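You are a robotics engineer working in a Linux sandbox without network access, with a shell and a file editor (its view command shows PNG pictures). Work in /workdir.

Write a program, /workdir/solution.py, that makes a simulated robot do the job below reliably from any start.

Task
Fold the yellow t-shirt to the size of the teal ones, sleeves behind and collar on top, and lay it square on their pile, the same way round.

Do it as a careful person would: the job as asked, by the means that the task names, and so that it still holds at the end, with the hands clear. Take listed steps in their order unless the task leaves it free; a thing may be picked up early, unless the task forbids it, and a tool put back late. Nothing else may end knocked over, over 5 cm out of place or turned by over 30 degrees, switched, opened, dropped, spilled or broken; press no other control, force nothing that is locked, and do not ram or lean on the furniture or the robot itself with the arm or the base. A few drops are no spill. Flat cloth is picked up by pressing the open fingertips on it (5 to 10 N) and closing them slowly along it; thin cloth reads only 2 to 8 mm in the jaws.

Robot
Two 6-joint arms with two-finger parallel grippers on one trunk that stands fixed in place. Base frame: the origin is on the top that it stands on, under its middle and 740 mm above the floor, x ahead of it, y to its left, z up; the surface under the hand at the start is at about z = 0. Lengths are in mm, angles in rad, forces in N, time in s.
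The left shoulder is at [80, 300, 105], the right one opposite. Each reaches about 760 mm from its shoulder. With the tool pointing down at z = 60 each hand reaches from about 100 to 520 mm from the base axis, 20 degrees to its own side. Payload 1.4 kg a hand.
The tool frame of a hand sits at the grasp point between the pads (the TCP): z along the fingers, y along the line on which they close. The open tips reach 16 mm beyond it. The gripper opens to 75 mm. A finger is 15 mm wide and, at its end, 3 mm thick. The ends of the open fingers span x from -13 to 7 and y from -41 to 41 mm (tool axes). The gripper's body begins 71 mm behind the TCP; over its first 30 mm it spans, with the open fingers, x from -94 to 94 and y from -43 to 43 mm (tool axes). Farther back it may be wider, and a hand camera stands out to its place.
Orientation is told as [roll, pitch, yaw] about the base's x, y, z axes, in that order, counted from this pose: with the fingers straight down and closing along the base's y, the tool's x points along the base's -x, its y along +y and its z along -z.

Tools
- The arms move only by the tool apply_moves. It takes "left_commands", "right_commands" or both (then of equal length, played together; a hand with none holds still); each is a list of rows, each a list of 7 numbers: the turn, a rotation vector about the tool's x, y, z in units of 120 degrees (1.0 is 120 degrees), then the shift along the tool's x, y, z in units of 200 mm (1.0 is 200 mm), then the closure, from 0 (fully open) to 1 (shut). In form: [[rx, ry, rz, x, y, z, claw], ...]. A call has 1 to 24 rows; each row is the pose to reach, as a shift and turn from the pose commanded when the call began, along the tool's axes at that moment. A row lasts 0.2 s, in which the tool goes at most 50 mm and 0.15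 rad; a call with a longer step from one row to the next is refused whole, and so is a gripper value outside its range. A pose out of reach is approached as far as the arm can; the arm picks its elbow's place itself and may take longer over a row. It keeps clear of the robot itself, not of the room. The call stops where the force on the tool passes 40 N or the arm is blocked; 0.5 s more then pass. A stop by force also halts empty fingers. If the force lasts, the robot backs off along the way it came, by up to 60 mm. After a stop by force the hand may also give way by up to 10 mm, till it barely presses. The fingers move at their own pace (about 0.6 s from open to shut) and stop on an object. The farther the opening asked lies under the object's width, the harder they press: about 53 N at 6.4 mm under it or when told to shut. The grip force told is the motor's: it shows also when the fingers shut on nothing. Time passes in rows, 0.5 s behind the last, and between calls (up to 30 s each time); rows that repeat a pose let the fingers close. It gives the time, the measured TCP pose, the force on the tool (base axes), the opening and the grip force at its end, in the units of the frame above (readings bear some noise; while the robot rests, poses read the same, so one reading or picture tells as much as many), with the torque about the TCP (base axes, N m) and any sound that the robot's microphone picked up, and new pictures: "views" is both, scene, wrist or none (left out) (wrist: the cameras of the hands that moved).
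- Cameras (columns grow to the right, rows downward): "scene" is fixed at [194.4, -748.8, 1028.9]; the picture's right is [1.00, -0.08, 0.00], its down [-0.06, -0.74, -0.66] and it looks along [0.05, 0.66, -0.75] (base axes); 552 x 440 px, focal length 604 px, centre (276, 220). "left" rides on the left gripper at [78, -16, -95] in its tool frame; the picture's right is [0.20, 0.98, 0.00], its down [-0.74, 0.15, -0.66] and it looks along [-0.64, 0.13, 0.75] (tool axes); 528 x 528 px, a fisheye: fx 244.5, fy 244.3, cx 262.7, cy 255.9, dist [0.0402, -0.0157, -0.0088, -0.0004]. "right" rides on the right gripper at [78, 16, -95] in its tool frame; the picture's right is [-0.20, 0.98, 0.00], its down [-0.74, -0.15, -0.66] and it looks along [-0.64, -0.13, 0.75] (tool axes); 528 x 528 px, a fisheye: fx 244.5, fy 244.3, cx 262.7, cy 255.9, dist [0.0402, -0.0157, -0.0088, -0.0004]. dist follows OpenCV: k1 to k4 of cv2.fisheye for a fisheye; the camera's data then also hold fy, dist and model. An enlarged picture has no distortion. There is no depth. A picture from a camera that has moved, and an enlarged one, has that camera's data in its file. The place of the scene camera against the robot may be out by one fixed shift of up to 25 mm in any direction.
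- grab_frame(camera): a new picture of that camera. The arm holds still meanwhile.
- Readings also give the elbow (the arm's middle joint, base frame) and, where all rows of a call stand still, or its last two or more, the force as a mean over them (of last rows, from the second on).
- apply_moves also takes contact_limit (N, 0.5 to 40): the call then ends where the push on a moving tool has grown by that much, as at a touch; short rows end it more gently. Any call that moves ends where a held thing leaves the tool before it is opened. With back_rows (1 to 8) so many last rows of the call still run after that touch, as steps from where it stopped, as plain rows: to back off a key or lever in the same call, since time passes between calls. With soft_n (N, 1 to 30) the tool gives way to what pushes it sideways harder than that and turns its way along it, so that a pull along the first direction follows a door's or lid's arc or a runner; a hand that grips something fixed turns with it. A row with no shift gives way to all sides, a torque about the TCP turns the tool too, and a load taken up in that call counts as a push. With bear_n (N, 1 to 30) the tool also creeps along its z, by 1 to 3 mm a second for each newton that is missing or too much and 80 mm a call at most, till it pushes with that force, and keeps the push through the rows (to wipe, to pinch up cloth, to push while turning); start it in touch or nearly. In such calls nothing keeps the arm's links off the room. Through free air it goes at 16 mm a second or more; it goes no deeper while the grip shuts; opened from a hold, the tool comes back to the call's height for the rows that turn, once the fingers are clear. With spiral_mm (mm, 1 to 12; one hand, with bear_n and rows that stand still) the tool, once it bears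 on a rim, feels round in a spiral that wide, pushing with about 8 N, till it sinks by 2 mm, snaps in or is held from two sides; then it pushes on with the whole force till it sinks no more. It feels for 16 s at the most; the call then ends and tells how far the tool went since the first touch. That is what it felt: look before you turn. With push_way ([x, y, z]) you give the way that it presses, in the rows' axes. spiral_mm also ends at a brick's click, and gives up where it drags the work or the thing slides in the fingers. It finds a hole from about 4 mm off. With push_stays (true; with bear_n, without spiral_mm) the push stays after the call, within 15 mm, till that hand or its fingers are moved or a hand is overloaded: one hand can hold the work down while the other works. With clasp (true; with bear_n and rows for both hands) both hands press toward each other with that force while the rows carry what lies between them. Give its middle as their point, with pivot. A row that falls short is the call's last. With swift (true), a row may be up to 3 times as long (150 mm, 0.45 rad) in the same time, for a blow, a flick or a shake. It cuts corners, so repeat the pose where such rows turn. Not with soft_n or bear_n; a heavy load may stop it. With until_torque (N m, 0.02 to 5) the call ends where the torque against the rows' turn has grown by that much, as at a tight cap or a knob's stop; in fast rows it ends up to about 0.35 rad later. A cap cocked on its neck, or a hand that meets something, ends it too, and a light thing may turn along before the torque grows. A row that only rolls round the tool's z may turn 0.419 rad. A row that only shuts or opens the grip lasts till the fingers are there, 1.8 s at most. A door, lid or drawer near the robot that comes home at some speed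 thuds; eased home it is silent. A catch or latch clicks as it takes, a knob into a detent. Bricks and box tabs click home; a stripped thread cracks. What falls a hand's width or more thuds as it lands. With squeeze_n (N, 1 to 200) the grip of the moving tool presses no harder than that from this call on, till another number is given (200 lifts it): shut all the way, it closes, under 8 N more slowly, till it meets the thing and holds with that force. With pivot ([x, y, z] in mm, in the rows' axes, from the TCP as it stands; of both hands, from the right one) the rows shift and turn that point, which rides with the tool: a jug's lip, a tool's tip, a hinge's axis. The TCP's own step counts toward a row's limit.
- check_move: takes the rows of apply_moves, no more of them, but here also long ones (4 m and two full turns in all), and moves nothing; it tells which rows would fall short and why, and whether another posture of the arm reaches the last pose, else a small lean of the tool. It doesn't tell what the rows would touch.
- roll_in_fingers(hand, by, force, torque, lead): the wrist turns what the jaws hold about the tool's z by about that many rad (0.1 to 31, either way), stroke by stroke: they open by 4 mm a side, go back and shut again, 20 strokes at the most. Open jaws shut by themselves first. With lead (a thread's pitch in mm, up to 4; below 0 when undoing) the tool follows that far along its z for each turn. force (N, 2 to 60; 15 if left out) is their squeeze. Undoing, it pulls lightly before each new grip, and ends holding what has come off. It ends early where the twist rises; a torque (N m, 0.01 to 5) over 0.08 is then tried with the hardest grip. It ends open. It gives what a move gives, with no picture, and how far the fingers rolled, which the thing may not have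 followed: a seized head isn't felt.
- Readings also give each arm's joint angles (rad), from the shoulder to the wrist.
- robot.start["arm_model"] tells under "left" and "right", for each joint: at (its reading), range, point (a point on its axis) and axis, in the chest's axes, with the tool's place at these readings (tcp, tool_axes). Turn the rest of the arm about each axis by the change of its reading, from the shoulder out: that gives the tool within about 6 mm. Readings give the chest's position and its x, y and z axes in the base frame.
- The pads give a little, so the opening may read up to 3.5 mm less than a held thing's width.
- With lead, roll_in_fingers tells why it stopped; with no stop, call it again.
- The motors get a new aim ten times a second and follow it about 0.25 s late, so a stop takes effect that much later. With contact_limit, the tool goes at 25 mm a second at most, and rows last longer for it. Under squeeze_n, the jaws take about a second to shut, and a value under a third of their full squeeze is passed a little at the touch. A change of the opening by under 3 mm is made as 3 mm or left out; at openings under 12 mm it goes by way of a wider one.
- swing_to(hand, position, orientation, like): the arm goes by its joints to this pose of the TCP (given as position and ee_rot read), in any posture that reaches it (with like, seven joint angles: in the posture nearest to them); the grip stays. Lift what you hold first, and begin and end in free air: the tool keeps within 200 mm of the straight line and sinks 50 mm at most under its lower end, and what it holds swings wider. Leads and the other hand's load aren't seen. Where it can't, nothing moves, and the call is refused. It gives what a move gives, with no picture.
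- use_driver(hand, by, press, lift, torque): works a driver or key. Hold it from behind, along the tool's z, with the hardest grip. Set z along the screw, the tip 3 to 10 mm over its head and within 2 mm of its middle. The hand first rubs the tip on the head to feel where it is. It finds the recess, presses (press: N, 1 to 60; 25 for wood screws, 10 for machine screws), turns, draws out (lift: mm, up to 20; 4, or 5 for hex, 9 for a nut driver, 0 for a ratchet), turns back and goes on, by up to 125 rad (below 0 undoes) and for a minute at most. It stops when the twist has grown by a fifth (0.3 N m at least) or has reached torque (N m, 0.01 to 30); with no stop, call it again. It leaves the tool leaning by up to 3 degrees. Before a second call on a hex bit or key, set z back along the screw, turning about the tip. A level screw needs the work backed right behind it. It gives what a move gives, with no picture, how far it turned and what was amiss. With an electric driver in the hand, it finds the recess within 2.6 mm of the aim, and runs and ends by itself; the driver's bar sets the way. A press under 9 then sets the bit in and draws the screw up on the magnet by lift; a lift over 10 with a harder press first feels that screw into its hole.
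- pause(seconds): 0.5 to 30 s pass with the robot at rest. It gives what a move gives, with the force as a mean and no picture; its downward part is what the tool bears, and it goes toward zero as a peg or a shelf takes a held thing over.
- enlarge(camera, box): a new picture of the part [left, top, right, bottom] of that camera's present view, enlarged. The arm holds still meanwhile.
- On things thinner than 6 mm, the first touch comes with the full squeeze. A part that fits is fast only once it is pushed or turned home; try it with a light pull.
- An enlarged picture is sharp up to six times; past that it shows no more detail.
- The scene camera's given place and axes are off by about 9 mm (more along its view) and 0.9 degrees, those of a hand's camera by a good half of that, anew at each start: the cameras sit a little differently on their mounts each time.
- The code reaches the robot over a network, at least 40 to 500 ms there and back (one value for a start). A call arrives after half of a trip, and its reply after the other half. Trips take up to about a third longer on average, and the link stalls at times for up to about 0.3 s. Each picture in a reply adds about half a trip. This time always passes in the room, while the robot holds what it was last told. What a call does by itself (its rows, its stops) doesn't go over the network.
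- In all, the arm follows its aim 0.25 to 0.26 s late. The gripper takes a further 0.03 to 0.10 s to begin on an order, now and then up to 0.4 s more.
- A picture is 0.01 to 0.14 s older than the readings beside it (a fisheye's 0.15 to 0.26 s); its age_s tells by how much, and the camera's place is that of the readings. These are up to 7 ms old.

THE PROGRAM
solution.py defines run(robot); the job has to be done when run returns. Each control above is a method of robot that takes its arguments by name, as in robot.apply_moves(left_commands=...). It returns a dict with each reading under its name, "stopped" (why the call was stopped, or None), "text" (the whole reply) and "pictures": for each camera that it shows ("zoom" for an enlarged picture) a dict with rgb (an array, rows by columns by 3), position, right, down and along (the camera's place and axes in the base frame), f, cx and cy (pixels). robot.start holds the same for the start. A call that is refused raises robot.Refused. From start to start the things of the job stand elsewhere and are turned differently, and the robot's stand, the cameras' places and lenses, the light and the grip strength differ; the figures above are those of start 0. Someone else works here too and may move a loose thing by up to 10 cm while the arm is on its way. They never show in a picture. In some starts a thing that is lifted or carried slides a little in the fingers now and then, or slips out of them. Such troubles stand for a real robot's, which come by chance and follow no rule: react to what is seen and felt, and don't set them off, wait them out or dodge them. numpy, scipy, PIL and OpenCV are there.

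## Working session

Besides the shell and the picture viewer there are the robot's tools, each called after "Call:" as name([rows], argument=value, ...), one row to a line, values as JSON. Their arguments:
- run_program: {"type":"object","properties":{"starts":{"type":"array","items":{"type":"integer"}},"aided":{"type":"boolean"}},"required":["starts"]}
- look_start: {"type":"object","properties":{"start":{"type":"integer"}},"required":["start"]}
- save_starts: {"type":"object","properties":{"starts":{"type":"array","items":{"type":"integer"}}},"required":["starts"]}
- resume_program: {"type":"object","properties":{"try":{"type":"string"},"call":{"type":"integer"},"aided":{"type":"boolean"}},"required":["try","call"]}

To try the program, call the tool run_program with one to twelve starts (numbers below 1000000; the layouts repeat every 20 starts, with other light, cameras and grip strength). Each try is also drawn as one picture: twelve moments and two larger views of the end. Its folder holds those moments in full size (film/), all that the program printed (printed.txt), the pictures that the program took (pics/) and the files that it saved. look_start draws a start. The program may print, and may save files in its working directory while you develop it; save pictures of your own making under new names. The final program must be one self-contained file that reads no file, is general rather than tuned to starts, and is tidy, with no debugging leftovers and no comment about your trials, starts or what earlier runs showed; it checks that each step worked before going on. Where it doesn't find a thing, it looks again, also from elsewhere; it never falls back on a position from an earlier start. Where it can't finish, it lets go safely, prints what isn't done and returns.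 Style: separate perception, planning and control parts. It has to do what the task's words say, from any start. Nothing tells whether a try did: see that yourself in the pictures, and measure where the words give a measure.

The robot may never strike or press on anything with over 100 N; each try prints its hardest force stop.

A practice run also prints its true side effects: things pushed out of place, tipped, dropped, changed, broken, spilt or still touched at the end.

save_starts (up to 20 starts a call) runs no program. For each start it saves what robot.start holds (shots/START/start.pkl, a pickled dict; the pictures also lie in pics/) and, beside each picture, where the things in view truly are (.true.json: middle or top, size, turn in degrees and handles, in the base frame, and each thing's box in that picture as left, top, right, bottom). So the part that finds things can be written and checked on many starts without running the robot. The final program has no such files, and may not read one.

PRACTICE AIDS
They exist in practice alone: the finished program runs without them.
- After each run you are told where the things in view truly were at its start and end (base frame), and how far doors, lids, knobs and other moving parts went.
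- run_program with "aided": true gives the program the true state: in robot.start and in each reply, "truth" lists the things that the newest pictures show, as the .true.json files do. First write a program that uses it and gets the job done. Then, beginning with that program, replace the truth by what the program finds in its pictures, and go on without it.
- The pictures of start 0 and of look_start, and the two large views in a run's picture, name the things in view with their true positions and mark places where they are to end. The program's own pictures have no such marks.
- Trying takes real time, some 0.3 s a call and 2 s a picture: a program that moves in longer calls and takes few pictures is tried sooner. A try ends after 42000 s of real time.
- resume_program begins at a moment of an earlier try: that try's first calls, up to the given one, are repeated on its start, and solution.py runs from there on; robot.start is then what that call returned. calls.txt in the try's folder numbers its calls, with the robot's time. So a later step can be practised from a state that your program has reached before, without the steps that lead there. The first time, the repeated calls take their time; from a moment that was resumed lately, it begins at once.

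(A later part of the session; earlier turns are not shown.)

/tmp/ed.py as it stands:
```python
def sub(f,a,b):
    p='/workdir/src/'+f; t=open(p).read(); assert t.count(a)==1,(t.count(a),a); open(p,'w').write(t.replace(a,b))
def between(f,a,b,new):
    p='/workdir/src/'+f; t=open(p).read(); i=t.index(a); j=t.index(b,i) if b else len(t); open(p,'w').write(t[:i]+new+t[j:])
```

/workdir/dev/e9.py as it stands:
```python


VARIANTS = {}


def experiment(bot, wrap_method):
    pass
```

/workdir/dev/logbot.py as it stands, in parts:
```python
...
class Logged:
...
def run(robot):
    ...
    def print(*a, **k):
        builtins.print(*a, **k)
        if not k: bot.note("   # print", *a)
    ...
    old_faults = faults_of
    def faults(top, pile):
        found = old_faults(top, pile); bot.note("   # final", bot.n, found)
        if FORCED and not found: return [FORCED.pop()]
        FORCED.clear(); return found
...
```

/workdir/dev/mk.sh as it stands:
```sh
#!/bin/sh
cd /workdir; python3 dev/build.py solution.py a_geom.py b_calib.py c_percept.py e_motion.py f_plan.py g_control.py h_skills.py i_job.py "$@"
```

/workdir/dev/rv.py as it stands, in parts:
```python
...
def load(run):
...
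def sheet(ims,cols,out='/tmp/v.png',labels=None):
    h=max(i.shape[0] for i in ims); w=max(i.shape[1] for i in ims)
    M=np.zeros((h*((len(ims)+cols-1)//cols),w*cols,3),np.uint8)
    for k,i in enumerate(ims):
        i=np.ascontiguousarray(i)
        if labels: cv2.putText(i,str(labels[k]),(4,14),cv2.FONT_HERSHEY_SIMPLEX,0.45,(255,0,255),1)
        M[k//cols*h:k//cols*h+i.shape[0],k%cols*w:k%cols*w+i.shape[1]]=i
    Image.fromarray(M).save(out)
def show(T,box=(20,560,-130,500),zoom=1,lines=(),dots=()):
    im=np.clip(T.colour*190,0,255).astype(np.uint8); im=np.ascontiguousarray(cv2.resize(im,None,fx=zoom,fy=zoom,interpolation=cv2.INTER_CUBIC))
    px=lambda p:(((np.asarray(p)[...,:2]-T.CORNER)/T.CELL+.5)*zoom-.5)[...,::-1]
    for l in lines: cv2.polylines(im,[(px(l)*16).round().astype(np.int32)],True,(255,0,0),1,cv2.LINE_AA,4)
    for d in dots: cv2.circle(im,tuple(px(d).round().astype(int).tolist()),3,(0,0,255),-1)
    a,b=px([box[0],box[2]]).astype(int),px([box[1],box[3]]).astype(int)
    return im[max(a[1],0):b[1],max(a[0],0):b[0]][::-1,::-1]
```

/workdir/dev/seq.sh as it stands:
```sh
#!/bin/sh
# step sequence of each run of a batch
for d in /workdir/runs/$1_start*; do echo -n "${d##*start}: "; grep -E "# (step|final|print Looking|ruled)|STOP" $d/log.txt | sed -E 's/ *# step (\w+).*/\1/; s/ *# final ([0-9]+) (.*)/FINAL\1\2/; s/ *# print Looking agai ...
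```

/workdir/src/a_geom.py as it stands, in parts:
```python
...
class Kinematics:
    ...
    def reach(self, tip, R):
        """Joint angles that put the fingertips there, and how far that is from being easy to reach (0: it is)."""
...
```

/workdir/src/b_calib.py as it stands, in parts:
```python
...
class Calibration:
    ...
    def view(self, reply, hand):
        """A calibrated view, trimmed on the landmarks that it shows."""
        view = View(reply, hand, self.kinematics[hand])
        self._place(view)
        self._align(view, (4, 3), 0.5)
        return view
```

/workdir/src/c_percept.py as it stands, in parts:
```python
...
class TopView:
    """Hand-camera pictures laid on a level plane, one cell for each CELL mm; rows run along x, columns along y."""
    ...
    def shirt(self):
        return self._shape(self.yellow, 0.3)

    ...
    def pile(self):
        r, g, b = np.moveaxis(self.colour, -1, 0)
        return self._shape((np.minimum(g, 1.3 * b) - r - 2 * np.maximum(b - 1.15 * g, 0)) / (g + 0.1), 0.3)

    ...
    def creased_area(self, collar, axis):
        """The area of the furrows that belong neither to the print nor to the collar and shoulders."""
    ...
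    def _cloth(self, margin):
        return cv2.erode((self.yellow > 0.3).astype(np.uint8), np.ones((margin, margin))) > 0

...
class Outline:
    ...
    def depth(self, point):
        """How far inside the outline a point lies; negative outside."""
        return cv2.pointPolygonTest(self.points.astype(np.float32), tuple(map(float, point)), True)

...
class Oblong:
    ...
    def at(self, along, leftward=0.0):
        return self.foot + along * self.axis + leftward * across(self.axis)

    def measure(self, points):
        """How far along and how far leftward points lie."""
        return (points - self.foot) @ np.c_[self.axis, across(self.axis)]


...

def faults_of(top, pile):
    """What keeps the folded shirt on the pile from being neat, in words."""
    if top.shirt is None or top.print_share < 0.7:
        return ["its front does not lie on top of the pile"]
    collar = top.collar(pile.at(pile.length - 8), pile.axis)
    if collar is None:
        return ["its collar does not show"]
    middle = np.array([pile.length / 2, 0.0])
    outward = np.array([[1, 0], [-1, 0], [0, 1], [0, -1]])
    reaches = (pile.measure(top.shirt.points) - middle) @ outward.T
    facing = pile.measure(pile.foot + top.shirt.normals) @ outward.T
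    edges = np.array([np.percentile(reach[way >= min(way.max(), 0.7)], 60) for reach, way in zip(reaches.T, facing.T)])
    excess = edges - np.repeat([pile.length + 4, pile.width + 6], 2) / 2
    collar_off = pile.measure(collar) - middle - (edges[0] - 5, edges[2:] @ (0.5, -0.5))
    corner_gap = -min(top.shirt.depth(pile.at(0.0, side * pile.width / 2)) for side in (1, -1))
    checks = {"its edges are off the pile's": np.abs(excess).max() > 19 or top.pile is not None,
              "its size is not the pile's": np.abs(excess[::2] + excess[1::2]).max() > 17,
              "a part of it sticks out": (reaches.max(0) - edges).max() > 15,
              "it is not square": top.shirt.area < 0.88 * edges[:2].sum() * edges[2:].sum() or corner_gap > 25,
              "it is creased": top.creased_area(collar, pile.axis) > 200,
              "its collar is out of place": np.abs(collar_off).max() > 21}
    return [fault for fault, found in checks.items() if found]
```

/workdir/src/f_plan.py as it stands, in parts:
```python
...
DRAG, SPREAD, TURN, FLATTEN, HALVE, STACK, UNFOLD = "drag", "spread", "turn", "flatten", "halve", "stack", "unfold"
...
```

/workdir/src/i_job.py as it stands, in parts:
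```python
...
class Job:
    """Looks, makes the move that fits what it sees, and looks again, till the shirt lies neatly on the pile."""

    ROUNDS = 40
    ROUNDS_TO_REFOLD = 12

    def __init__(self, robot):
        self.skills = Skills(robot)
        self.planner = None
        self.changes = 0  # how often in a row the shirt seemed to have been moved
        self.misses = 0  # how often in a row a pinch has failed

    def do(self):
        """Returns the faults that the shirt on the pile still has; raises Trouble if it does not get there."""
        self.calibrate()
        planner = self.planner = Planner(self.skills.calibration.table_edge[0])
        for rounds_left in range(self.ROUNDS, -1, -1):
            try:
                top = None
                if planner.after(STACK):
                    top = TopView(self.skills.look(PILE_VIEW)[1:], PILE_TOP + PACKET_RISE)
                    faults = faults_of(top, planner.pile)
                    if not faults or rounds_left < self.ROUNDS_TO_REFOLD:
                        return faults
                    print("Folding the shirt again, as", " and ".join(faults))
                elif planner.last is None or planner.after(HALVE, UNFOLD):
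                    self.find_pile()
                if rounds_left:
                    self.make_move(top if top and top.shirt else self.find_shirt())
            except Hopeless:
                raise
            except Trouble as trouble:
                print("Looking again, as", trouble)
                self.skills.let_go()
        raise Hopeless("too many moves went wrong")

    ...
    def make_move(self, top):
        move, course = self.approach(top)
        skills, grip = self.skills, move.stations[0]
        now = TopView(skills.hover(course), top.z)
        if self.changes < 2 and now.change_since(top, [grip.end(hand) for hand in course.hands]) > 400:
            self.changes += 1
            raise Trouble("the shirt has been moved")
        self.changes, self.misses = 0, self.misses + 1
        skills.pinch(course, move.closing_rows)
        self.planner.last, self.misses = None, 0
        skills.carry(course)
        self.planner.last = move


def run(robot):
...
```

```bash
cd /workdir; cp -r src src_old10; cat > /tmp/e1.py <<'EOF'
exec(open('/tmp/ed.py').read())
between('c_percept.py','def faults_of(top, pile):',None,'''def faults_of(top, pile, slack=0.0):
    """What keeps the folded shirt on the pile from being neat, in words.

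    The limits lie within those of a neat fold, since a top view shows the pile somewhat smaller than it is,
    and measures with some error. The slack, in mm, gives part of that margin away."""
    if top.shirt is None or top.print_share < 0.7:
        return ["its front does not lie on top of the pile"]
    collar = top.collar(pile.at(pile.length - 8), pile.axis)
    if collar is None:
        return ["its collar does not show"]
    middle = np.array([pile.length / 2, 0.0])
    outward = np.array([[1, 0], [-1, 0], [0, 1], [0, -1]])
    reaches = (pile.measure(top.shirt.points) - middle) @ outward.T
    facing = pile.measure(pile.foot + top.shirt.normals) @ outward.T
    edges = np.array([np.percentile(reach[way >= min(way.max(), 0.7)], 60) for reach, way in zip(reaches.T, facing.T)])
    least, most = (edges, reaches.max(0)) - np.repeat([pile.length, pile.width], 2) / 2  # beyond the pile's edges
    collar_off = pile.measure(collar) - middle - (edges[0] - 5, edges[2:] @ (0.5, -0.5))
    corner_gap = -min(top.shirt.depth(pile.at(0.0, side * pile.width / 2)) for side in (1, -1))
    checks = {"its edges are off the pile's": max(most.max() - 21, -13 - least.min()) > slack or top.pile is not None,
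              "it is larger than the pile": (most[::2] + most[1::2]).max() > 24 + slack,
              "it is smaller than the pile": (least[::2] + least[1::2]).min() < -7 - slack,
              "a part of it sticks out": (most - least).max() > 14,
              "it is not square": top.shirt.area < 0.88 * edges[:2].sum() * edges[2:].sum() or corner_gap > 25,
              "it is creased": top.creased_area(collar, pile.axis) > 200,
              "its collar is out of place": (np.abs(collar_off) - (20, 17)).max() > slack}
    return [fault for fault, found in checks.items() if found]
''')
sub('i_job.py','''    ROUNDS_TO_REFOLD = 12
''','''    ROUNDS_TO_REFOLD = 12
    SLACK = (0.0, 2.0, 4.0)  # in judging the first fold, the second and any later one
''')
sub('i_job.py','''        self.misses = 0  # how often in a row a pinch has failed
''','''        self.misses = 0  # how often in a row a pinch has failed
        self.folds = 0  # how often the shirt has been laid on the pile
''')
sub('i_job.py','faults = faults_of(top, planner.pile)','faults = faults_of(top, planner.pile, self.SLACK[:self.folds][-1])')
sub('i_job.py','''        self.planner.last = move
''','''        self.planner.last = move
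        self.folds += move.kind == STACK
''')
EOF
python3 /tmp/e1.py
sed -i 's/def faults(top, pile):/def faults(top, pile, slack=0.0):/; s/old_faults(top, pile);/old_faults(top, pile, slack);/' dev/logbot.py
cd dev; ./mk.sh dev/logbot.py dev/e9.py; python3 t_all.py 019 | cut -c1-110 | head -12; timeout 550 python3 fake.py 3 f7.py 2>&1 | tail -25 | cut -c1-200
```

```text
19:100 L0 |   4  -4  10   8 |   7  -3  12  15 |  -0  18 |   4  26 |  -3  -9 |  11  -4  96  -8 1
19:102 L2 |   7  -4  -6  12 |   9   2  -2  22 |   4   6 |  11  21 | -11  -3 |  12  -1  97  11 2
19:124 L4 |   5  -8   6   7 |  11  -7   8  17 |  -3  12 |   4  25 |  -1  -2 |  11  -3  98   1 1
19:127 L7 |   4  -6  -2   9 |  10  -5   0  19 |  -2   7 |   5  19 |   1 -13 |  11  -3  98   3 
19:151 L11|   1  -1   1   7 |   7   6   4  16 |   0   8 |  13  19 |   3   9 |   7  -4  98  -2 
19:170 L10|   1   4  -3   8 |   3  10  -1  16 |   5   5 |  13  15 | -10   8 |   8  -2  96   8 
19:171 L11|   4   7 -12   3 |   6   8 -11   6 |  10  -9 |  15  -5 | -10  15 |  14  -0  97   9 1
19:190 L10|  -2   5  -7   7 |   1   9  -5  11 |   4   0 |  10   7 |  -5  10 |   7  -0  98   3 
19:210 L10|   4  -1  -4   2 |   6   7  -1  13 |   4  -2 |  13  11 | -12   8 |   8  -5  98   7 
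19:96  L16|   8  -1  -2   1 |  11   2  -1  10 |   6  -2 |  13   9 | -12  -7 |  16  -3  98  12 
19:97  L17|   7  -6   5  13 |   9  -4   6  21 |   2  17 |   5  27 |  -2 -10 |  12  -1  97 -11 2
19:98  L18|  10  -3  -3  16 |  12  -3  -1  27 |   6  13 |  10  26 |  -7   1 |  11  -3  95   3 2
229  rows 8 t=694.0 | l [240.9, -103.4, 123.3]  | r [246.7, -271.6, 120.4]    @@ gap 39 pole 87 tipz 105 pile 48 limit 0.00
   # at l tip [ 241. -106.  105.] err [ 0.  0. -0.] w 36.0 r tip [ 247. -267.  105.] err [ 0.  0. -0.] w 36.0
230  rows 17 t=698.2 | l [231.1, -81.2, 49.2]  | r [239.3, -273.6, 68.0]    @@ gap 41 pole 85 tipz 24 pile -32 limit 0.00
   # at l tip [231. -82.  31.] err [ 0.  0. -0.] w 3 r tip [ 240. -269.   52.] err [ 0.  0. -0.] w 3
231  rows 21 t=703.2 | l [419.2, 266.7, 371.0]  | r [410.6, 72.7, 371.4]    @@ gap 41 pole 79 tipz 60 pile 3 limit 0.00
   # at l tip [426. 258. 360.] err [ 0.  0. -0.] w 3 r tip [414.  82. 360.] err [ 0.  0. -0.] w 3
232  rows 3 t=704.6 | l [418.9, 266.6, 371.0]  | r [410.3, 72.5, 371.5]    @@ gap 125 pole 218 tipz 360 pile 272 limit 0.00
   # at l tip [426. 258. 360.] err [ 0.  0. -0.] w 3 r tip [414.  82. 360.] err [ 0.  0. -0.] w 3
233  rows 3 t=706.0 | l [444.5, 266.6, 370.8]  | r [435.0, 72.6, 370.8]    @@ gap 124 pole 233 tipz 360 pile 250 limit 0.00
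   # at l tip [451. 258. 360.] err [ 0.  0. -0.] w 3 r tip [439.  82. 360.] err [ 0.  0. -0.] w 3
234  rows 3 t=707.4 | l [470.1, 266.6, 370.5]  | r [459.6, 72.6, 370.1]    @@ gap 123 pole 247 tipz 360 pile 248 limit 0.00
   # at l tip [476. 258. 360.] err [ 0.  0. -0.] w 3 r tip [464.  82. 360.] err [ 0.  0. -0.] w 3
235  rows 21 t=712.4 | l [184.4, 287.3, 27.4]  | r [162.8, 122.0, 31.8]    @@ gap 42 pole 56 tipz 12 pile 143 limit 0.00
   # at l tip [185. 280.  12.] err [ 0.  0. -0.] w 3 r tip [165. 120.  12.] err [ 0.  0. -0.] w 3
236  rows 13 t=715.8 | l [284.9, 300.6, 254.0]  | r [315.9, 30.2, 285.8]    @@ gap 41 pole 56 tipz 12 pile 278 limit 0.00
237  rows 13 t=719.2 | l [361.4, 264.1, 516.9]  | r [350.9, -213.5, 516.7]    @@ gap 240 pole 112 tipz 273 pile 280 limit 0.00
   # at l tip [376. 262. 508.] err [ 0.  0. -0.] w 3 r tip [ 365. -208.  508.] err [ 0.  0. -0.] w 3
   # pile Oblong(foot=array([ 414.23, -172.15]), axis=array([-1.  , -0.04]), length=np.float64(212.48511072203522), width=np.float64(170.10957261232315))
238  rows 9 t=721.8 | l [361.4, 264.1, 516.9]  | r [295.8, 71.5, 471.8]    @@ gap 161 pole 145 tipz 458 pile 396 limit 0.00
   # at l tip [376. 262. 508.] err [ 0.  0. -0.] w 3 r tip [301.  84. 458.] err [ 0.  0. -0.] w 3
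239  rows 7 t=724.0 | l [383.1, 261.7, 626.8]  | r [319.4, 67.4, 585.2]    @@ gap 153 pole 139 tipz 458 pile 429 limit 0.00
   # at l tip [400. 260. 624.] err [ 0.  0. -0.] w 36.0 r tip [325.  84. 578.] err [ 0.  0. -0.] w 36.0
   # print Not done: the shirt is not folded on the pile, as pop from empty list.
240 grab_frame rows 0 t=724.0 | l [383.1, 261.7, 626.8]  | r [319.4, 67.4, 585.2] 
   # print sim 240 calls, real 114
```

Call:
run_program(starts=[220,221,222,224,226,228,230,231,232,237,238,250])

```text
start 220: the program ran to its end; ended at 176 s after 51 calls; force stops 0; side effects: none; picture: runs/020_start220/film.png
truly, at the start (base frame, mm): yellow t-shirt middle [279.0, 207.0, 32.0], its own corners (two of the hem, then the upper outer ends) [[275.0, 286.0, 1.0], [283.0, 214.0, 1.0], [181.0, 158.0, 1.0], [356.0, 262.0, 1.0]], the middle of its top edge [257.0, 123.0, 5.0], 20% lying open; folded teal t-shirt middle [308.0, -191.0, 40.0], turned 91.0 degrees; folded teal t-shirt middle [298.0, -195.0, 19.0], turned 89.0 degrees; white board middle [303.0, -195.0, 5.0], turned 90.0 degrees
truly, at the end (base frame, mm): yellow t-shirt middle [322.0, -186.0, 63.0], its own corners (two of the hem, then the upper outer ends) [[234.0, -175.0, 52.0], [208.0, -146.0, 53.0], [293.0, -211.0, 70.0], [338.0, -135.0, 52.0]], the middle of its top edge [219.0, -197.0, 63.0], 28% lying open
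Done.
sim 51 calls, real 2693

start 221: the program ran to its end; ended at 509 s after 132 calls; force stops 0; side effects: none; picture: runs/020_start221/film.png
truly, at the start (base frame, mm): yellow t-shirt middle [261.0, 213.0, 32.0], its own corners (two of the hem, then the upper outer ends) [[265.0, 134.0, 1.0], [257.0, 206.0, 1.0], [359.0, 262.0, 1.0], [184.0, 158.0, 1.0]], the middle of its top edge [283.0, 297.0, 5.0], 20% lying open; folded teal t-shirt middle [346.0, -173.0, 40.0], turned 95.0 degrees; folded teal t-shirt middle [334.0, -181.0, 19.0], turned 93.0 degrees; white board middle [341.0, -178.0, 5.0], turned 94.0 degrees
truly, at the end (base frame, mm): yellow t-shirt middle [343.0, -176.0, 65.0], its own corners (two of the hem, then the upper outer ends) [[251.0, -166.0, 52.0], [233.0, -126.0, 51.0], [331.0, -206.0, 71.0], [306.0, -151.0, 57.0]], the middle of its top edge [240.0, -171.0, 58.0], 26% lying open
Folding the shirt again, as it is not square
Done.
sim 132 calls, real 6486

start 222: the program ran to its end; ended at 190 s after 51 calls; force stops 0; side effects: none; picture: runs/020_start222/film.png
truly, at the start (base frame, mm): yellow t-shirt middle [279.0, 207.0, 32.0], its own corners (two of the hem, then the upper outer ends) [[275.0, 286.0, 1.0], [283.0, 214.0, 1.0], [181.0, 158.0, 1.0], [356.0, 262.0, 1.0]], the middle of its top edge [257.0, 123.0, 5.0], 20% lying open; folded teal t-shirt middle [336.0, -184.0, 40.0], turned 87.0 degrees; folded teal t-shirt middle [326.0, -184.0, 19.0], turned 85.0 degrees; white board middle [331.0, -188.0, 5.0], turned 86.0 degrees
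truly, at the end (base frame, mm): yellow t-shirt middle [341.0, -183.0, 63.0], its own corners (two of the hem, then the upper outer ends) [[239.0, -162.0, 52.0], [236.0, -172.0, 58.0], [319.0, -223.0, 66.0], [327.0, -139.0, 51.0]], the middle of its top edge [235.0, -181.0, 67.0], 26% lying open
Done.
sim 51 calls, real 2813

start 224: the program ran to its end; ended at 223 s after 60 calls; force stops 0; side effects: none; picture: runs/020_start224/film.png
truly, at the start (base frame, mm): yellow t-shirt middle [261.0, 213.0, 32.0], its own corners (two of the hem, then the upper outer ends) [[265.0, 134.0, 1.0], [257.0, 206.0, 1.0], [359.0, 262.0, 1.0], [184.0, 158.0, 1.0]], the middle of its top edge [283.0, 297.0, 5.0], 20% lying open; folded teal t-shirt middle [335.0, -178.0, 40.0], turned 83.0 degrees; folded teal t-shirt middle [325.0, -174.0, 19.0], turned 81.0 degrees; white board middle [329.0, -182.0, 5.0], turned 82.0 degrees
truly, at the end (base frame, mm): yellow t-shirt middle [344.0, -176.0, 63.0], its own corners (two of the hem, then the upper outer ends) [[238.0, -157.0, 52.0], [242.0, -118.0, 52.0], [294.0, -184.0, 61.0], [358.0, -131.0, 52.0]], the middle of its top edge [237.0, -171.0, 65.0], 27% lying open
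Done.
sim 60 calls, real 3156

start 226: the program ran to its end; ended at 282 s after 78 calls; force stops 0; side effects: none; picture: runs/020_start226/film.png
truly, at the start (base frame, mm): yellow t-shirt middle [279.0, 207.0, 32.0], its own corners (two of the hem, then the upper outer ends) [[275.0, 286.0, 1.0], [283.0, 214.0, 1.0], [181.0, 158.0, 1.0], [356.0, 262.0, 1.0]], the middle of its top edge [257.0, 123.0, 5.0], 20% lying open; folded teal t-shirt middle [310.0, -184.0, 40.0], turned 89.0 degrees; folded teal t-shirt middle [300.0, -186.0, 19.0], turned 87.0 degrees; white board middle [305.0, -189.0, 5.0], turned 88.0 degrees
truly, at the end (base frame, mm): yellow t-shirt middle [316.0, -181.0, 64.0], its own corners (two of the hem, then the upper outer ends) [[228.0, -163.0, 52.0], [203.0, -158.0, 52.0], [308.0, -210.0, 66.0], [308.0, -147.0, 52.0]], the middle of its top edge [210.0, -180.0, 65.0], 26% lying open
Looking again, as the shirt has been moved
Looking again, as the shirt has been moved
Done.
sim 78 calls, real 3603

start 228: the program ran to its end; ended at 173 s after 51 calls; force stops 0; side effects: none; picture: runs/020_start228/film.png
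truly, at the start (base frame, mm): yellow t-shirt middle [279.0, 207.0, 32.0], its own corners (two of the hem, then the upper outer ends) [[275.0, 286.0, 1.0], [283.0, 214.0, 1.0], [181.0, 158.0, 1.0], [356.0, 262.0, 1.0]], the middle of its top edge [257.0, 123.0, 5.0], 20% lying open; folded teal t-shirt middle [313.0, -188.0, 40.0], turned 86.0 degrees; folded teal t-shirt middle [303.0, -187.0, 19.0], turned 84.0 degrees; white board middle [308.0, -192.0, 5.0], turned 85.0 degrees
truly, at the end (base frame, mm): yellow t-shirt middle [326.0, -181.0, 64.0], its own corners (two of the hem, then the upper outer ends) [[236.0, -158.0, 52.0], [217.0, -150.0, 52.0], [290.0, -200.0, 70.0], [350.0, -143.0, 57.0]], the middle of its top edge [223.0, -188.0, 63.0], 26% lying open
Done.
sim 51 calls, real 2680

start 230: the program ran to its end; ended at 185 s after 51 calls; force stops 0; side effects: none; picture: runs/020_start230/film.png
truly, at the start (base frame, mm): yellow t-shirt middle [279.0, 207.0, 32.0], its own corners (two of the hem, then the upper outer ends) [[275.0, 286.0, 1.0], [283.0, 214.0, 1.0], [181.0, 158.0, 1.0], [356.0, 262.0, 1.0]], the middle of its top edge [257.0, 123.0, 5.0], 20% lying open; folded teal t-shirt middle [301.0, -189.0, 40.0], turned 77.0 degrees; folded teal t-shirt middle [291.0, -188.0, 19.0], turned 74.0 degrees; white board middle [295.0, -192.0, 5.0], turned 75.0 degrees
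truly, at the end (base frame, mm): yellow t-shirt middle [311.0, -186.0, 64.0], its own corners (two of the hem, then the upper outer ends) [[230.0, -132.0, 54.0], [214.0, -134.0, 52.0], [299.0, -205.0, 66.0], [332.0, -123.0, 56.0]], the middle of its top edge [207.0, -164.0, 61.0], 25% lying open
Done.
sim 51 calls, real 2792

start 231: the program ran to its end; ended at 185 s after 51 calls; force stops 0; side effects: none; picture: runs/020_start231/film.png
truly, at the start (base frame, mm): yellow t-shirt middle [279.0, 207.0, 32.0], its own corners (two of the hem, then the upper outer ends) [[275.0, 286.0, 1.0], [283.0, 214.0, 1.0], [181.0, 158.0, 1.0], [356.0, 262.0, 1.0]], the middle of its top edge [257.0, 123.0, 5.0], 20% lying open; folded teal t-shirt middle [289.0, -180.0, 40.0], turned 79.0 degrees; folded teal t-shirt middle [279.0, -178.0, 19.0], turned 76.0 degrees; white board middle [283.0, -183.0, 5.0], turned 77.0 degrees
truly, at the end (base frame, mm): yellow t-shirt middle [293.0, -177.0, 63.0], its own corners (two of the hem, then the upper outer ends) [[191.0, -146.0, 52.0], [191.0, -109.0, 52.0], [272.0, -198.0, 68.0], [296.0, -126.0, 54.0]], the middle of its top edge [190.0, -161.0, 62.0], 27% lying open
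Done.
sim 51 calls, real 2851

start 232: the program ran to its end; ended at 173 s after 51 calls; force stops 0; side effects: none; picture: runs/020_start232/film.png
truly, at the start (base frame, mm): yellow t-shirt middle [279.0, 207.0, 32.0], its own corners (two of the hem, then the upper outer ends) [[275.0, 286.0, 1.0], [283.0, 214.0, 1.0], [181.0, 158.0, 1.0], [356.0, 262.0, 1.0]], the middle of its top edge [257.0, 123.0, 5.0], 20% lying open; folded teal t-shirt middle [326.0, -183.0, 40.0], turned 82.0 degrees; folded teal t-shirt middle [317.0, -180.0, 19.0], turned 79.0 degrees; white board middle [321.0, -187.0, 5.0], turned 81.0 degrees
truly, at the end (base frame, mm): yellow t-shirt middle [327.0, -175.0, 64.0], its own corners (two of the hem, then the upper outer ends) [[216.0, -155.0, 52.0], [245.0, -142.0, 52.0], [302.0, -178.0, 69.0], [316.0, -117.0, 52.0]], the middle of its top edge [227.0, -160.0, 70.0], 26% lying open
Done.
sim 51 calls, real 2719

start 237: the program ran to its end; ended at 206 s after 60 calls; force stops 0; side effects: none; picture: runs/020_start237/film.png
truly, at the start (base frame, mm): yellow t-shirt middle [261.0, 213.0, 32.0], its own corners (two of the hem, then the upper outer ends) [[265.0, 134.0, 1.0], [257.0, 206.0, 1.0], [359.0, 262.0, 1.0], [184.0, 158.0, 1.0]], the middle of its top edge [283.0, 297.0, 5.0], 20% lying open; folded teal t-shirt middle [333.0, -177.0, 40.0], turned 91.0 degrees; folded teal t-shirt middle [323.0, -181.0, 19.0], turned 89.0 degrees; white board middle [328.0, -181.0, 5.0], turned 90.0 degrees
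truly, at the end (base frame, mm): yellow t-shirt middle [336.0, -172.0, 64.0], its own corners (two of the hem, then the upper outer ends) [[239.0, -162.0, 52.0], [224.0, -145.0, 52.0], [308.0, -183.0, 70.0], [345.0, -141.0, 58.0]], the middle of its top edge [231.0, -178.0, 62.0], 26% lying open
Done.
sim 60 calls, real 3120

start 238: the program ran to its end; ended at 184 s after 51 calls; force stops 0; side effects: none; picture: runs/020_start238/film.png
truly, at the start (base frame, mm): yellow t-shirt middle [279.0, 207.0, 32.0], its own corners (two of the hem, then the upper outer ends) [[275.0, 286.0, 1.0], [283.0, 214.0, 1.0], [181.0, 158.0, 1.0], [356.0, 262.0, 1.0]], the middle of its top edge [257.0, 123.0, 5.0], 20% lying open; folded teal t-shirt middle [317.0, -175.0, 40.0], turned 92.0 degrees; folded teal t-shirt middle [307.0, -180.0, 19.0], turned 89.0 degrees; white board middle [312.0, -180.0, 5.0], turned 91.0 degrees
truly, at the end (base frame, mm): yellow t-shirt middle [324.0, -176.0, 64.0], its own corners (two of the hem, then the upper outer ends) [[222.0, -166.0, 52.0], [211.0, -141.0, 52.0], [310.0, -191.0, 66.0], [310.0, -142.0, 56.0]], the middle of its top edge [223.0, -174.0, 62.0], 27% lying open
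Done.
sim 51 calls, real 3028

start 250: the program ran to its end; ended at 179 s after 51 calls; force stops 0; side effects: none; picture: runs/020_start250/film.png
truly, at the start (base frame, mm): yellow t-shirt middle [279.0, 207.0, 32.0], its own corners (two of the hem, then the upper outer ends) [[275.0, 286.0, 1.0], [283.0, 214.0, 1.0], [181.0, 158.0, 1.0], [356.0, 262.0, 1.0]], the middle of its top edge [257.0, 123.0, 5.0], 20% lying open; folded teal t-shirt middle [301.0, -189.0, 40.0], turned 77.0 degrees; folded teal t-shirt middle [291.0, -188.0, 19.0], turned 74.0 degrees; white board middle [295.0, -192.0, 5.0], turned 75.0 degrees
truly, at the end (base frame, mm): yellow t-shirt middle [305.0, -187.0, 64.0], its own corners (two of the hem, then the upper outer ends) [[206.0, -156.0, 52.0], [230.0, -110.0, 52.0], [289.0, -191.0, 64.0], [313.0, -136.0, 58.0]], the middle of its top edge [207.0, -162.0, 62.0], 27% lying open
Done.
sim 51 calls, real 2788
```

```bash
cd /workdir/dev; ./seq.sh 020; python3 t_all.py 020; python3 t_fin.py 020 220 221 221:-1 222 224 226 228 230 231 232 237 238 250 > /dev/null
```

```text
220: sp fl ha ST FINAL50[] 

221: sp tu fl ha ST FINAL58['it is not square'] unfold sp sp fl tu fl ha ST FINAL131[] 

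222: sp fl ha ST FINAL50[] 

224: sp tu fl ha ST FINAL59[] 

226: sp fl sp !(the shirt has been moved) sp !(the shirt has been moved) sp fl ha ST FINAL77[] 

228: sp fl ha ST FINAL50[] 

230: sp fl ha ST FINAL50[] 

231: sp fl ha ST FINAL50[] 

232: sp fl ha ST FINAL50[] 

237: sp tu fl ha ST FINAL59[] 

238: sp fl ha ST FINAL50[] 

250: sp fl ha ST FINAL50[] 

20:220 L0 |   0   6   2   9 |   3  14   4  15 |   7  11 |  17  19 | -13  10 |   5  -1  96  11 
20:221 L1 |   6 -11 -10   7 |  15  -8  -4  18 |  -6  -2 |   7  14 |   6  -9 |  37  -7  97  -9 1
20:221 L1 |  -0  -3   4   5 |   7   3   5  13 |  -3   9 |   9  19 |   1 -18 |  12  -3  97   2 1
20:222 L2 |   1   3   3   1 |   4   6   5   3 |   5   3 |  10   8 |  -2   1 |   8   1  97  -5 
20:224 L4 |   1   8  -0   7 |   2  11   1  10 |   8   7 |  13  11 | -17   6 |   7  -1  97   3 
20:226 L6 |   3  -0   0   6 |   4   4   1   8 |   3   6 |   8   9 |  -6  -1 |  12   1  97   1 
20:228 L8 |   1  10  -8   7 |   2  17  -7  10 |  11  -0 |  19   3 | -13  11 |  13   0  97   4 
20:230 L10|   3   4  -6   3 |   8   6  -4   9 |   8  -3 |  14   5 |  -8   4 |  12  -5  96   7 
20:231 L11|   8  -2  -2   4 |  12  -1  -1  14 |   6   2 |  10  13 |  -9   3 |  12  -4  97   6 
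20:232 L12|   8   1  -7   7 |  12   2  -6  19 |  10  -0 |  14  12 | -15  -8 |  17  -3  97  10 
20:237 L17|   3  -1  -1   5 |   5   3   0  12 |   2   4 |   8  12 |  -5   7 |   7  -1  97   1 
20:238 L18|   4   2   7   3 |   9   4   8  11 |   6  11 |  13  20 |  -9  -6 |   2  -2  97   7 
20:250 L10|   4  -2  -0   7 |   9  -1   2  20 |   2   7 |   8  22 |  -7  -2 |  11  -5  97   6 
edges(collar,fold,far,near) | max | size l,w | box l,w | collar | gap angle fill hem
[ 3.2  1.2 -1.4  5.6  7.1  4.5  0.4 12.5  4.4  4.1 11.6 12.9 -7.5  0.  11.9 -2.2 96.8  3.4]
[2.7 5.3 4.8 2.3 4.  6.4 4.4 4.6 4.6 4.6 3.6 5.6 6.2 7.9 8.1 2.3 0.4 5.3]
```

View /tmp/v.png

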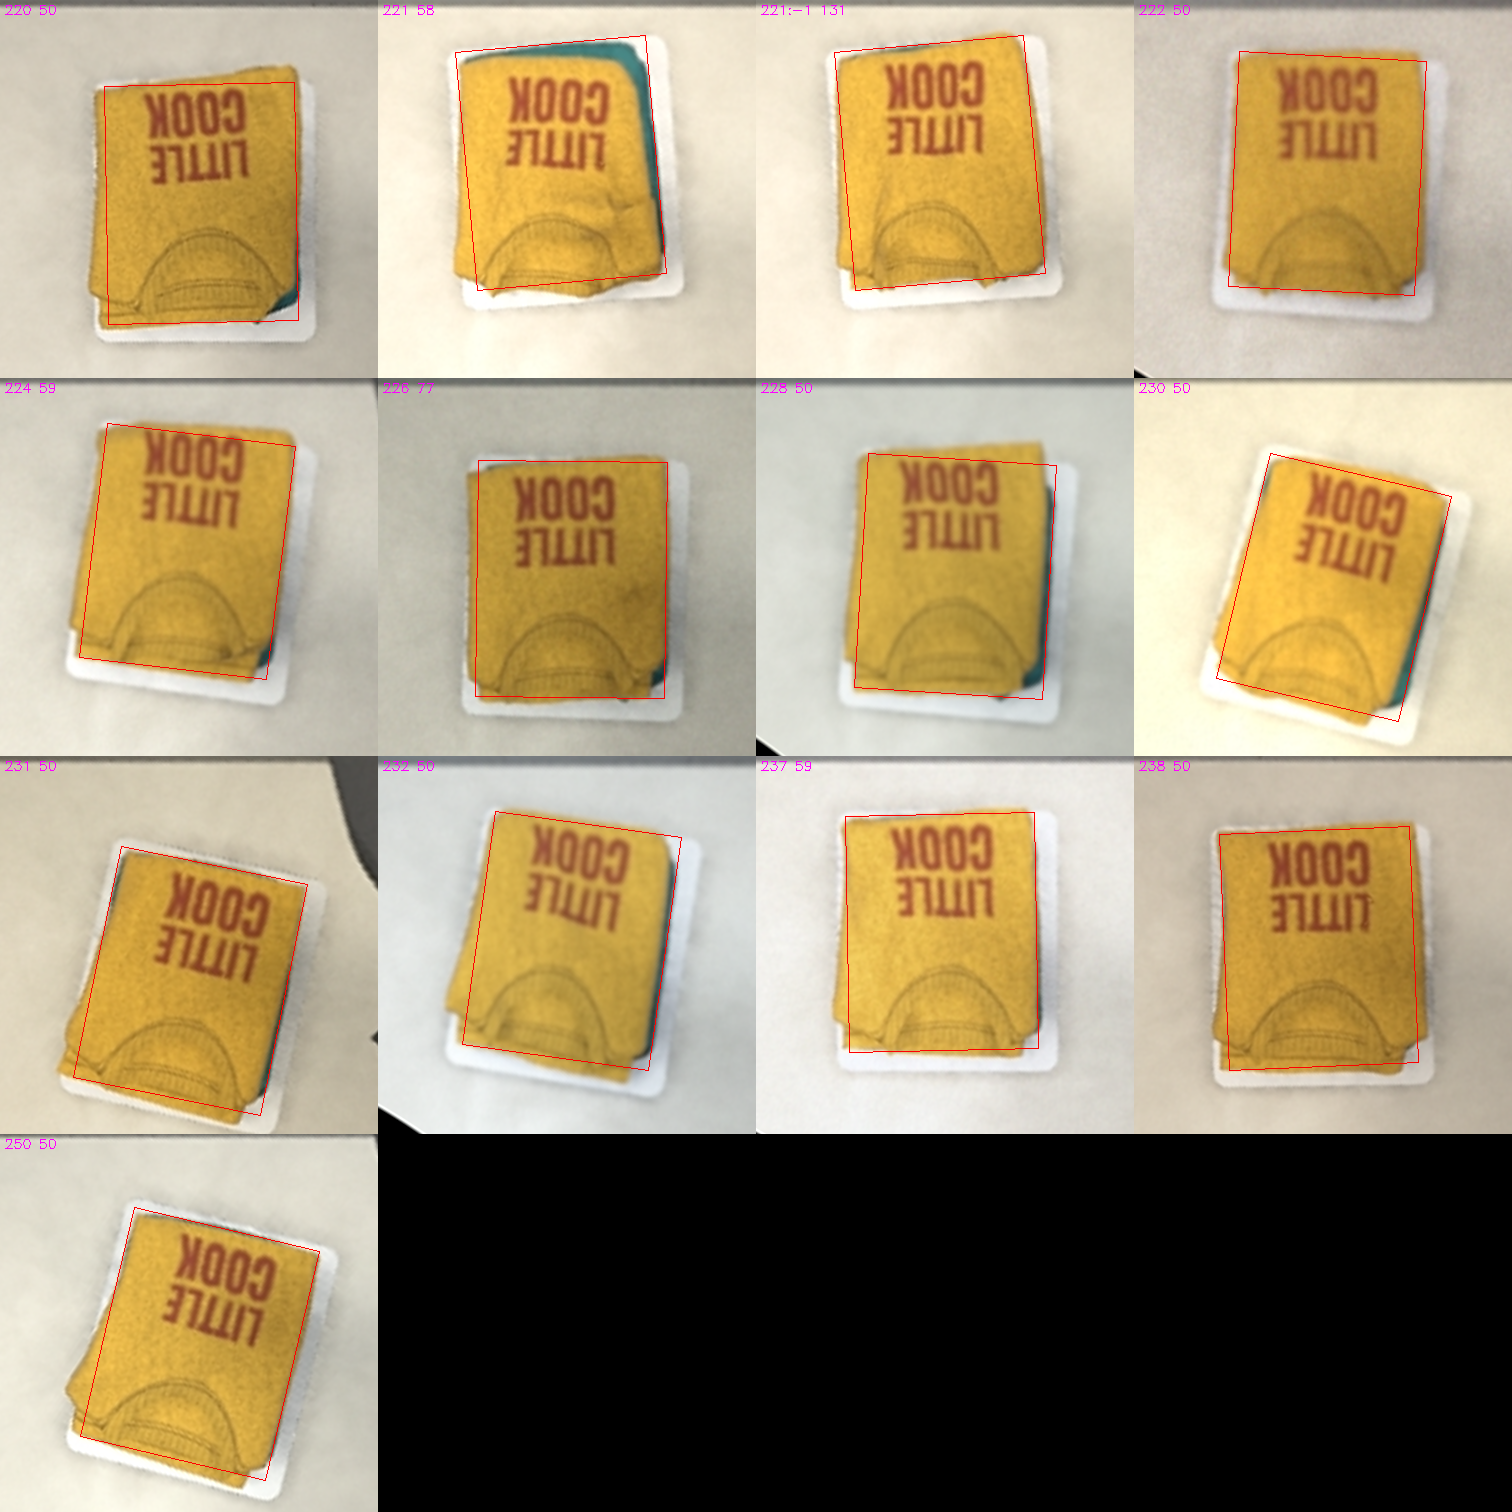

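```bash
cd /workdir; grep -E "# (step|overview|print|final|ruled)" runs/020_start226/log.txt | cut -c1-220; echo; grep -E "# (step|overview|print|final|ruled)" runs/020_start221/log.txt | cut -c1-260; cat dev/rv.py
```

```text
   # overview 14 area 26350 print 0.00
   # step spread cost 2.8 gap 39/23 l [362. 265.] swerve 0.60 r [183. 159.] swerve 0.30
   # overview 24 area 99060 print 0.00
   # step flatten cost 0.9 gap 43/26 l [468. 297.] swerve 0.00 r [421.  11.] swerve 0.25
   # overview 31 area 127913 print 0.99 None
   # step spread cost 0.4 gap 143/136 l [499. 360.] swerve 0.00 r [433. -11.] swerve -0.00
   # print Looking again, as the shirt has been moved
   # overview 36 area 128058 print 1.00 None
   # step spread cost 0.5 gap 155/147 l [498. 361.] swerve -0.00 r [437. -11.] swerve 0.00
   # print Looking again, as the shirt has been moved
   # overview 41 area 128234 print 1.02 None
   # step spread cost 0.4 gap 162/158 l [498. 362.] swerve -0.30 r [433.  -9.] swerve 0.00
   # overview 51 area 108457 print 0.00
   # step flatten cost 1.8 gap 67/49 l [451. 331.] swerve 0.00 r [472.  39.] swerve -0.00
   # overview 58 area 129321 print 1.05 Oblong(foot=array([149.22, 239.87]), axis=array([ 0.96, -0.27]), length=430.0, width=np.float64(320.1069554433591))
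   # step halve cost 0.1 gap 72/56 l [399. 327.] swerve -0.00 r [316.  35.] swerve 0.00
   # overview 67 area 79358 print 1.10 Half(foot=array([232.86, 207.57]), axis=array([ 0.95, -0.3 ]), length=np.float64(215.56728236989494), width=312.0, hem=np.float64(216.27126599560646))
   # step stack cost 2.2 gap 31/26 l [214. 122.] swerve 0.30 r [384.  61.] swerve 0.00
   # final 77 []
   # print Done.
   # print sim 78 calls, real 3603

   # overview 14 area 27516 print 0.00
   # step spread cost 1.9 gap 32/34 l [359. 262.] swerve 0.30 r [179. 152.] swerve 0.30
   # overview 24 area 101111 print 0.80
   # step turn cost 2.1 gap 37/36 l [458. 333.] swerve -0.00 r [444.  43.] swerve -0.60
   # overview 31 area 85540 print 0.72
   # step flatten cost 4.1 gap 38/42 l [186.  58.] swerve 0.00 r [466. -25.] swerve -0.30
   # overview 39 area 133478 print 0.99 Oblong(foot=array([125.81, 246.12]), axis=array([ 0.96, -0.28]), length=430.0, width=np.float64(321.2582607162217))
   # step halve cost 0.2 gap 76/67 l [376. 331.] swerve 0.00 r [290.  39.] swerve 0.30
   # overview 48 area 81233 print 1.03 Half(foot=array([232.19, 206.06]), axis=array([ 0.95, -0.31]), length=np.float64(217.0042055099375), width=306.0, hem=np.float64(208.4693432196705))
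   # step stack cost 3.3 gap 25/32 l [213. 120.] swerve 0.30 r [383.  58.] swerve -0.00
   # final 58 ['it is not square']
   # print Folding the shirt again, as it is not square
   # step unfold cost 1.3 gap 36/38 l [268. -98.] swerve 0.30 r [ 280. -242.] swerve 0.00
   # overview 69 area 71371 print 0.68
   # step spread cost 0.1 gap 99/100 l [201. 300.] swerve -0.00 r [276.   9.] swerve -0.00
   # overview 79 area 127608 print 0.81
   # step spread cost 1.2 gap 148/154 l [199. 391.] swerve 0.00 r [462.  24.] swerve 0.60
   # overview 89 area 82469 print 0.06
   # step flatten cost 0.9 gap 36/35 l [385. 106.] swerve 0.00 r [147. -18.] swerve 0.25
   # overview 96 area 117442 print 0.00 None
   # step turn cost 0.3 gap 39/41 l [205. 374.] swerve 0.00 r [142. 123.] swerve 0.00
   # overview 103 area 77650 print 0.57
   # step flatten cost 1.7 gap 34/37 l [188.  76.] swerve 0.60 r [454. -38.] swerve -0.30
   # overview 112 area 127192 print 0.97 Oblong(foot=array([149.34, 243.67]), axis=array([ 0.92, -0.4 ]), length=430.0, width=np.float64(320.488231623612))
   # step halve cost 0.1 gap 72/65 l [408. 297.] swerve -0.00 r [287.  18.] swerve 0.00
   # overview 121 area 78693 print 1.05 Half(foot=array([232.09, 200.06]), axis=array([ 0.95, -0.3 ]), length=np.float64(216.2126911580922), width=318.0, hem=np.float64(218.51719041957364))
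   # step stack cost 1.3 gap 36/41 l [213. 114.] swerve 0.15 r [383.  53.] swerve 0.00
   # final 131 []
   # print Done.
   # print sim 132 calls, real 6486
"""helpers to load a run's views"""
import pickle,glob,sys,os
exec(''.join(open('/workdir/src/'+f).read() for f in('a_geom.py','b_calib.py','c_percept.py','e_motion.py','f_plan.py')))
from PIL import Image, ImageDraw
np.set_printoptions(precision=2,suppress=True,linewidth=220)
def load(run):
    d='/workdir/runs/'+run
    R={int(f[-7:-4]):pickle.load(open(f,'rb')) for f in sorted(glob.glob(d+'/r???.pkl'))}
    st=R[0]; K={h:Kinematics(st['arm_model'][h],np.array(st['chest position'])) for h in HANDS}
    C=Calibration(K)
    for f in ('/cal2.pkl','/calibration.pkl'):
        if os.path.exists(d+f):
            e,edge=pickle.load(open(d+f,'rb'))
            if len(e[LEFT])==17: C._adopt(e); C.table_edge=edge; break
    return R,K,C
def ortho(v,x0=20,x1=560,y0=-130,y1=500,res=1.5,z=0):
    X,Y=np.meshgrid(np.arange(x1,x0,-res),np.arange(y1,y0,-res),indexing='ij')
    uv=v.project(np.dstack([X,Y,0*X+z])).astype(np.float32)
    return cv2.remap(v.rgb,uv[...,0],uv[...,1],cv2.INTER_CUBIC)
def overviews(R):
    return [k for k,r in R.items() if 'left_joint angles' in r and 'left' in r['pictures'] and 'right' in r['pictures'] and r['right_position'][2]>440 and r['left_position'][2]>490 and abs(r['left_joint angles'][0]+.25)<.1 and r['right_joint angles'][0]>.7]
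def sheet(ims,cols,out='/tmp/v.png',labels=None):
    h=max(i.shape[0] for i in ims); w=max(i.shape[1] for i in ims)
    M=np.zeros((h*((len(ims)+cols-1)//cols),w*cols,3),np.uint8)
    for k,i in enumerate(ims):
        i=np.ascontiguousarray(i)
        if labels: cv2.putText(i,str(labels[k]),(4,14),cv2.FONT_HERSHEY_SIMPLEX,0.45,(255,0,255),1)
        M[k//cols*h:k//cols*h+i.shape[0],k%cols*w:k%cols*w+i.shape[1]]=i
    Image.fromarray(M).save(out)
def show(T,box=(20,560,-130,500),zoom=1,lines=(),dots=()):
    im=np.clip(T.colour*190,0,255).astype(np.uint8); im=np.ascontiguousarray(cv2.resize(im,None,fx=zoom,fy=zoom,interpolation=cv2.INTER_CUBIC))
    px=lambda p:(((np.asarray(p)[...,:2]-T.CORNER)/T.CELL+.5)*zoom-.5)[...,::-1]
    for l in lines: cv2.polylines(im,[(px(l)*16).round().astype(np.int32)],True,(255,0,0),1,cv2.LINE_AA,4)
    for d in dots: cv2.circle(im,tuple(px(d).round().astype(int).tolist()),3,(0,0,255),-1)
    a,b=px([box[0],box[2]]).astype(int),px([box[1],box[3]]).astype(int)
    return im[max(a[1],0):b[1],max(a[0],0):b[0]][::-1,::-1]
```

```bash
cd /workdir/dev; cat > t_mv.py <<'EOF'
from rv import *
R,K,C=load('020_start226'); print(list(R))
ks=[k for k in R if 30<=k<=41]
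tops={k:TopView([C.view(R[k],h) for h in HANDS],3.0) for k in ks}
ims=[];L=[]
first=tops[31]
for k in ks:
    T=tops[k]
    bare = T.seen & (T.yellow < 0.15) & (T.colour.min(2) > 0.55) & first._cloth(21)
    clear = cv2.dilate(first._cloth(1).astype(np.uint8), np.ones((29, 29))) == 0
    cov = T._cloth(3) & clear & first.seen
    print(k,bare.sum()*2.25,cov.sum()*2.25)
    T.colour[bare]=(1,0,1); T.colour[cov]=(0,0,1)
    ims.append(show(T,box=(60,580,-130,500),lines=[first.shirt.points])); L.append(k)
sheet(ims,3,labels=L)
EOF
python3 t_mv.py
```

```text
[0, 1, 2, 3, 4, 5, 6, 7, 8, 9, 10, 13, 14, 17, 24, 27, 31, 34, 36, 39, 41, 44, 51, 54, 58, 61, 66, 67, 70, 77, 78]
31 0.0 0.0
34 1183.5 0.0
36 0.0 0.0
39 1410.75 0.0
41 0.0 0.0
```

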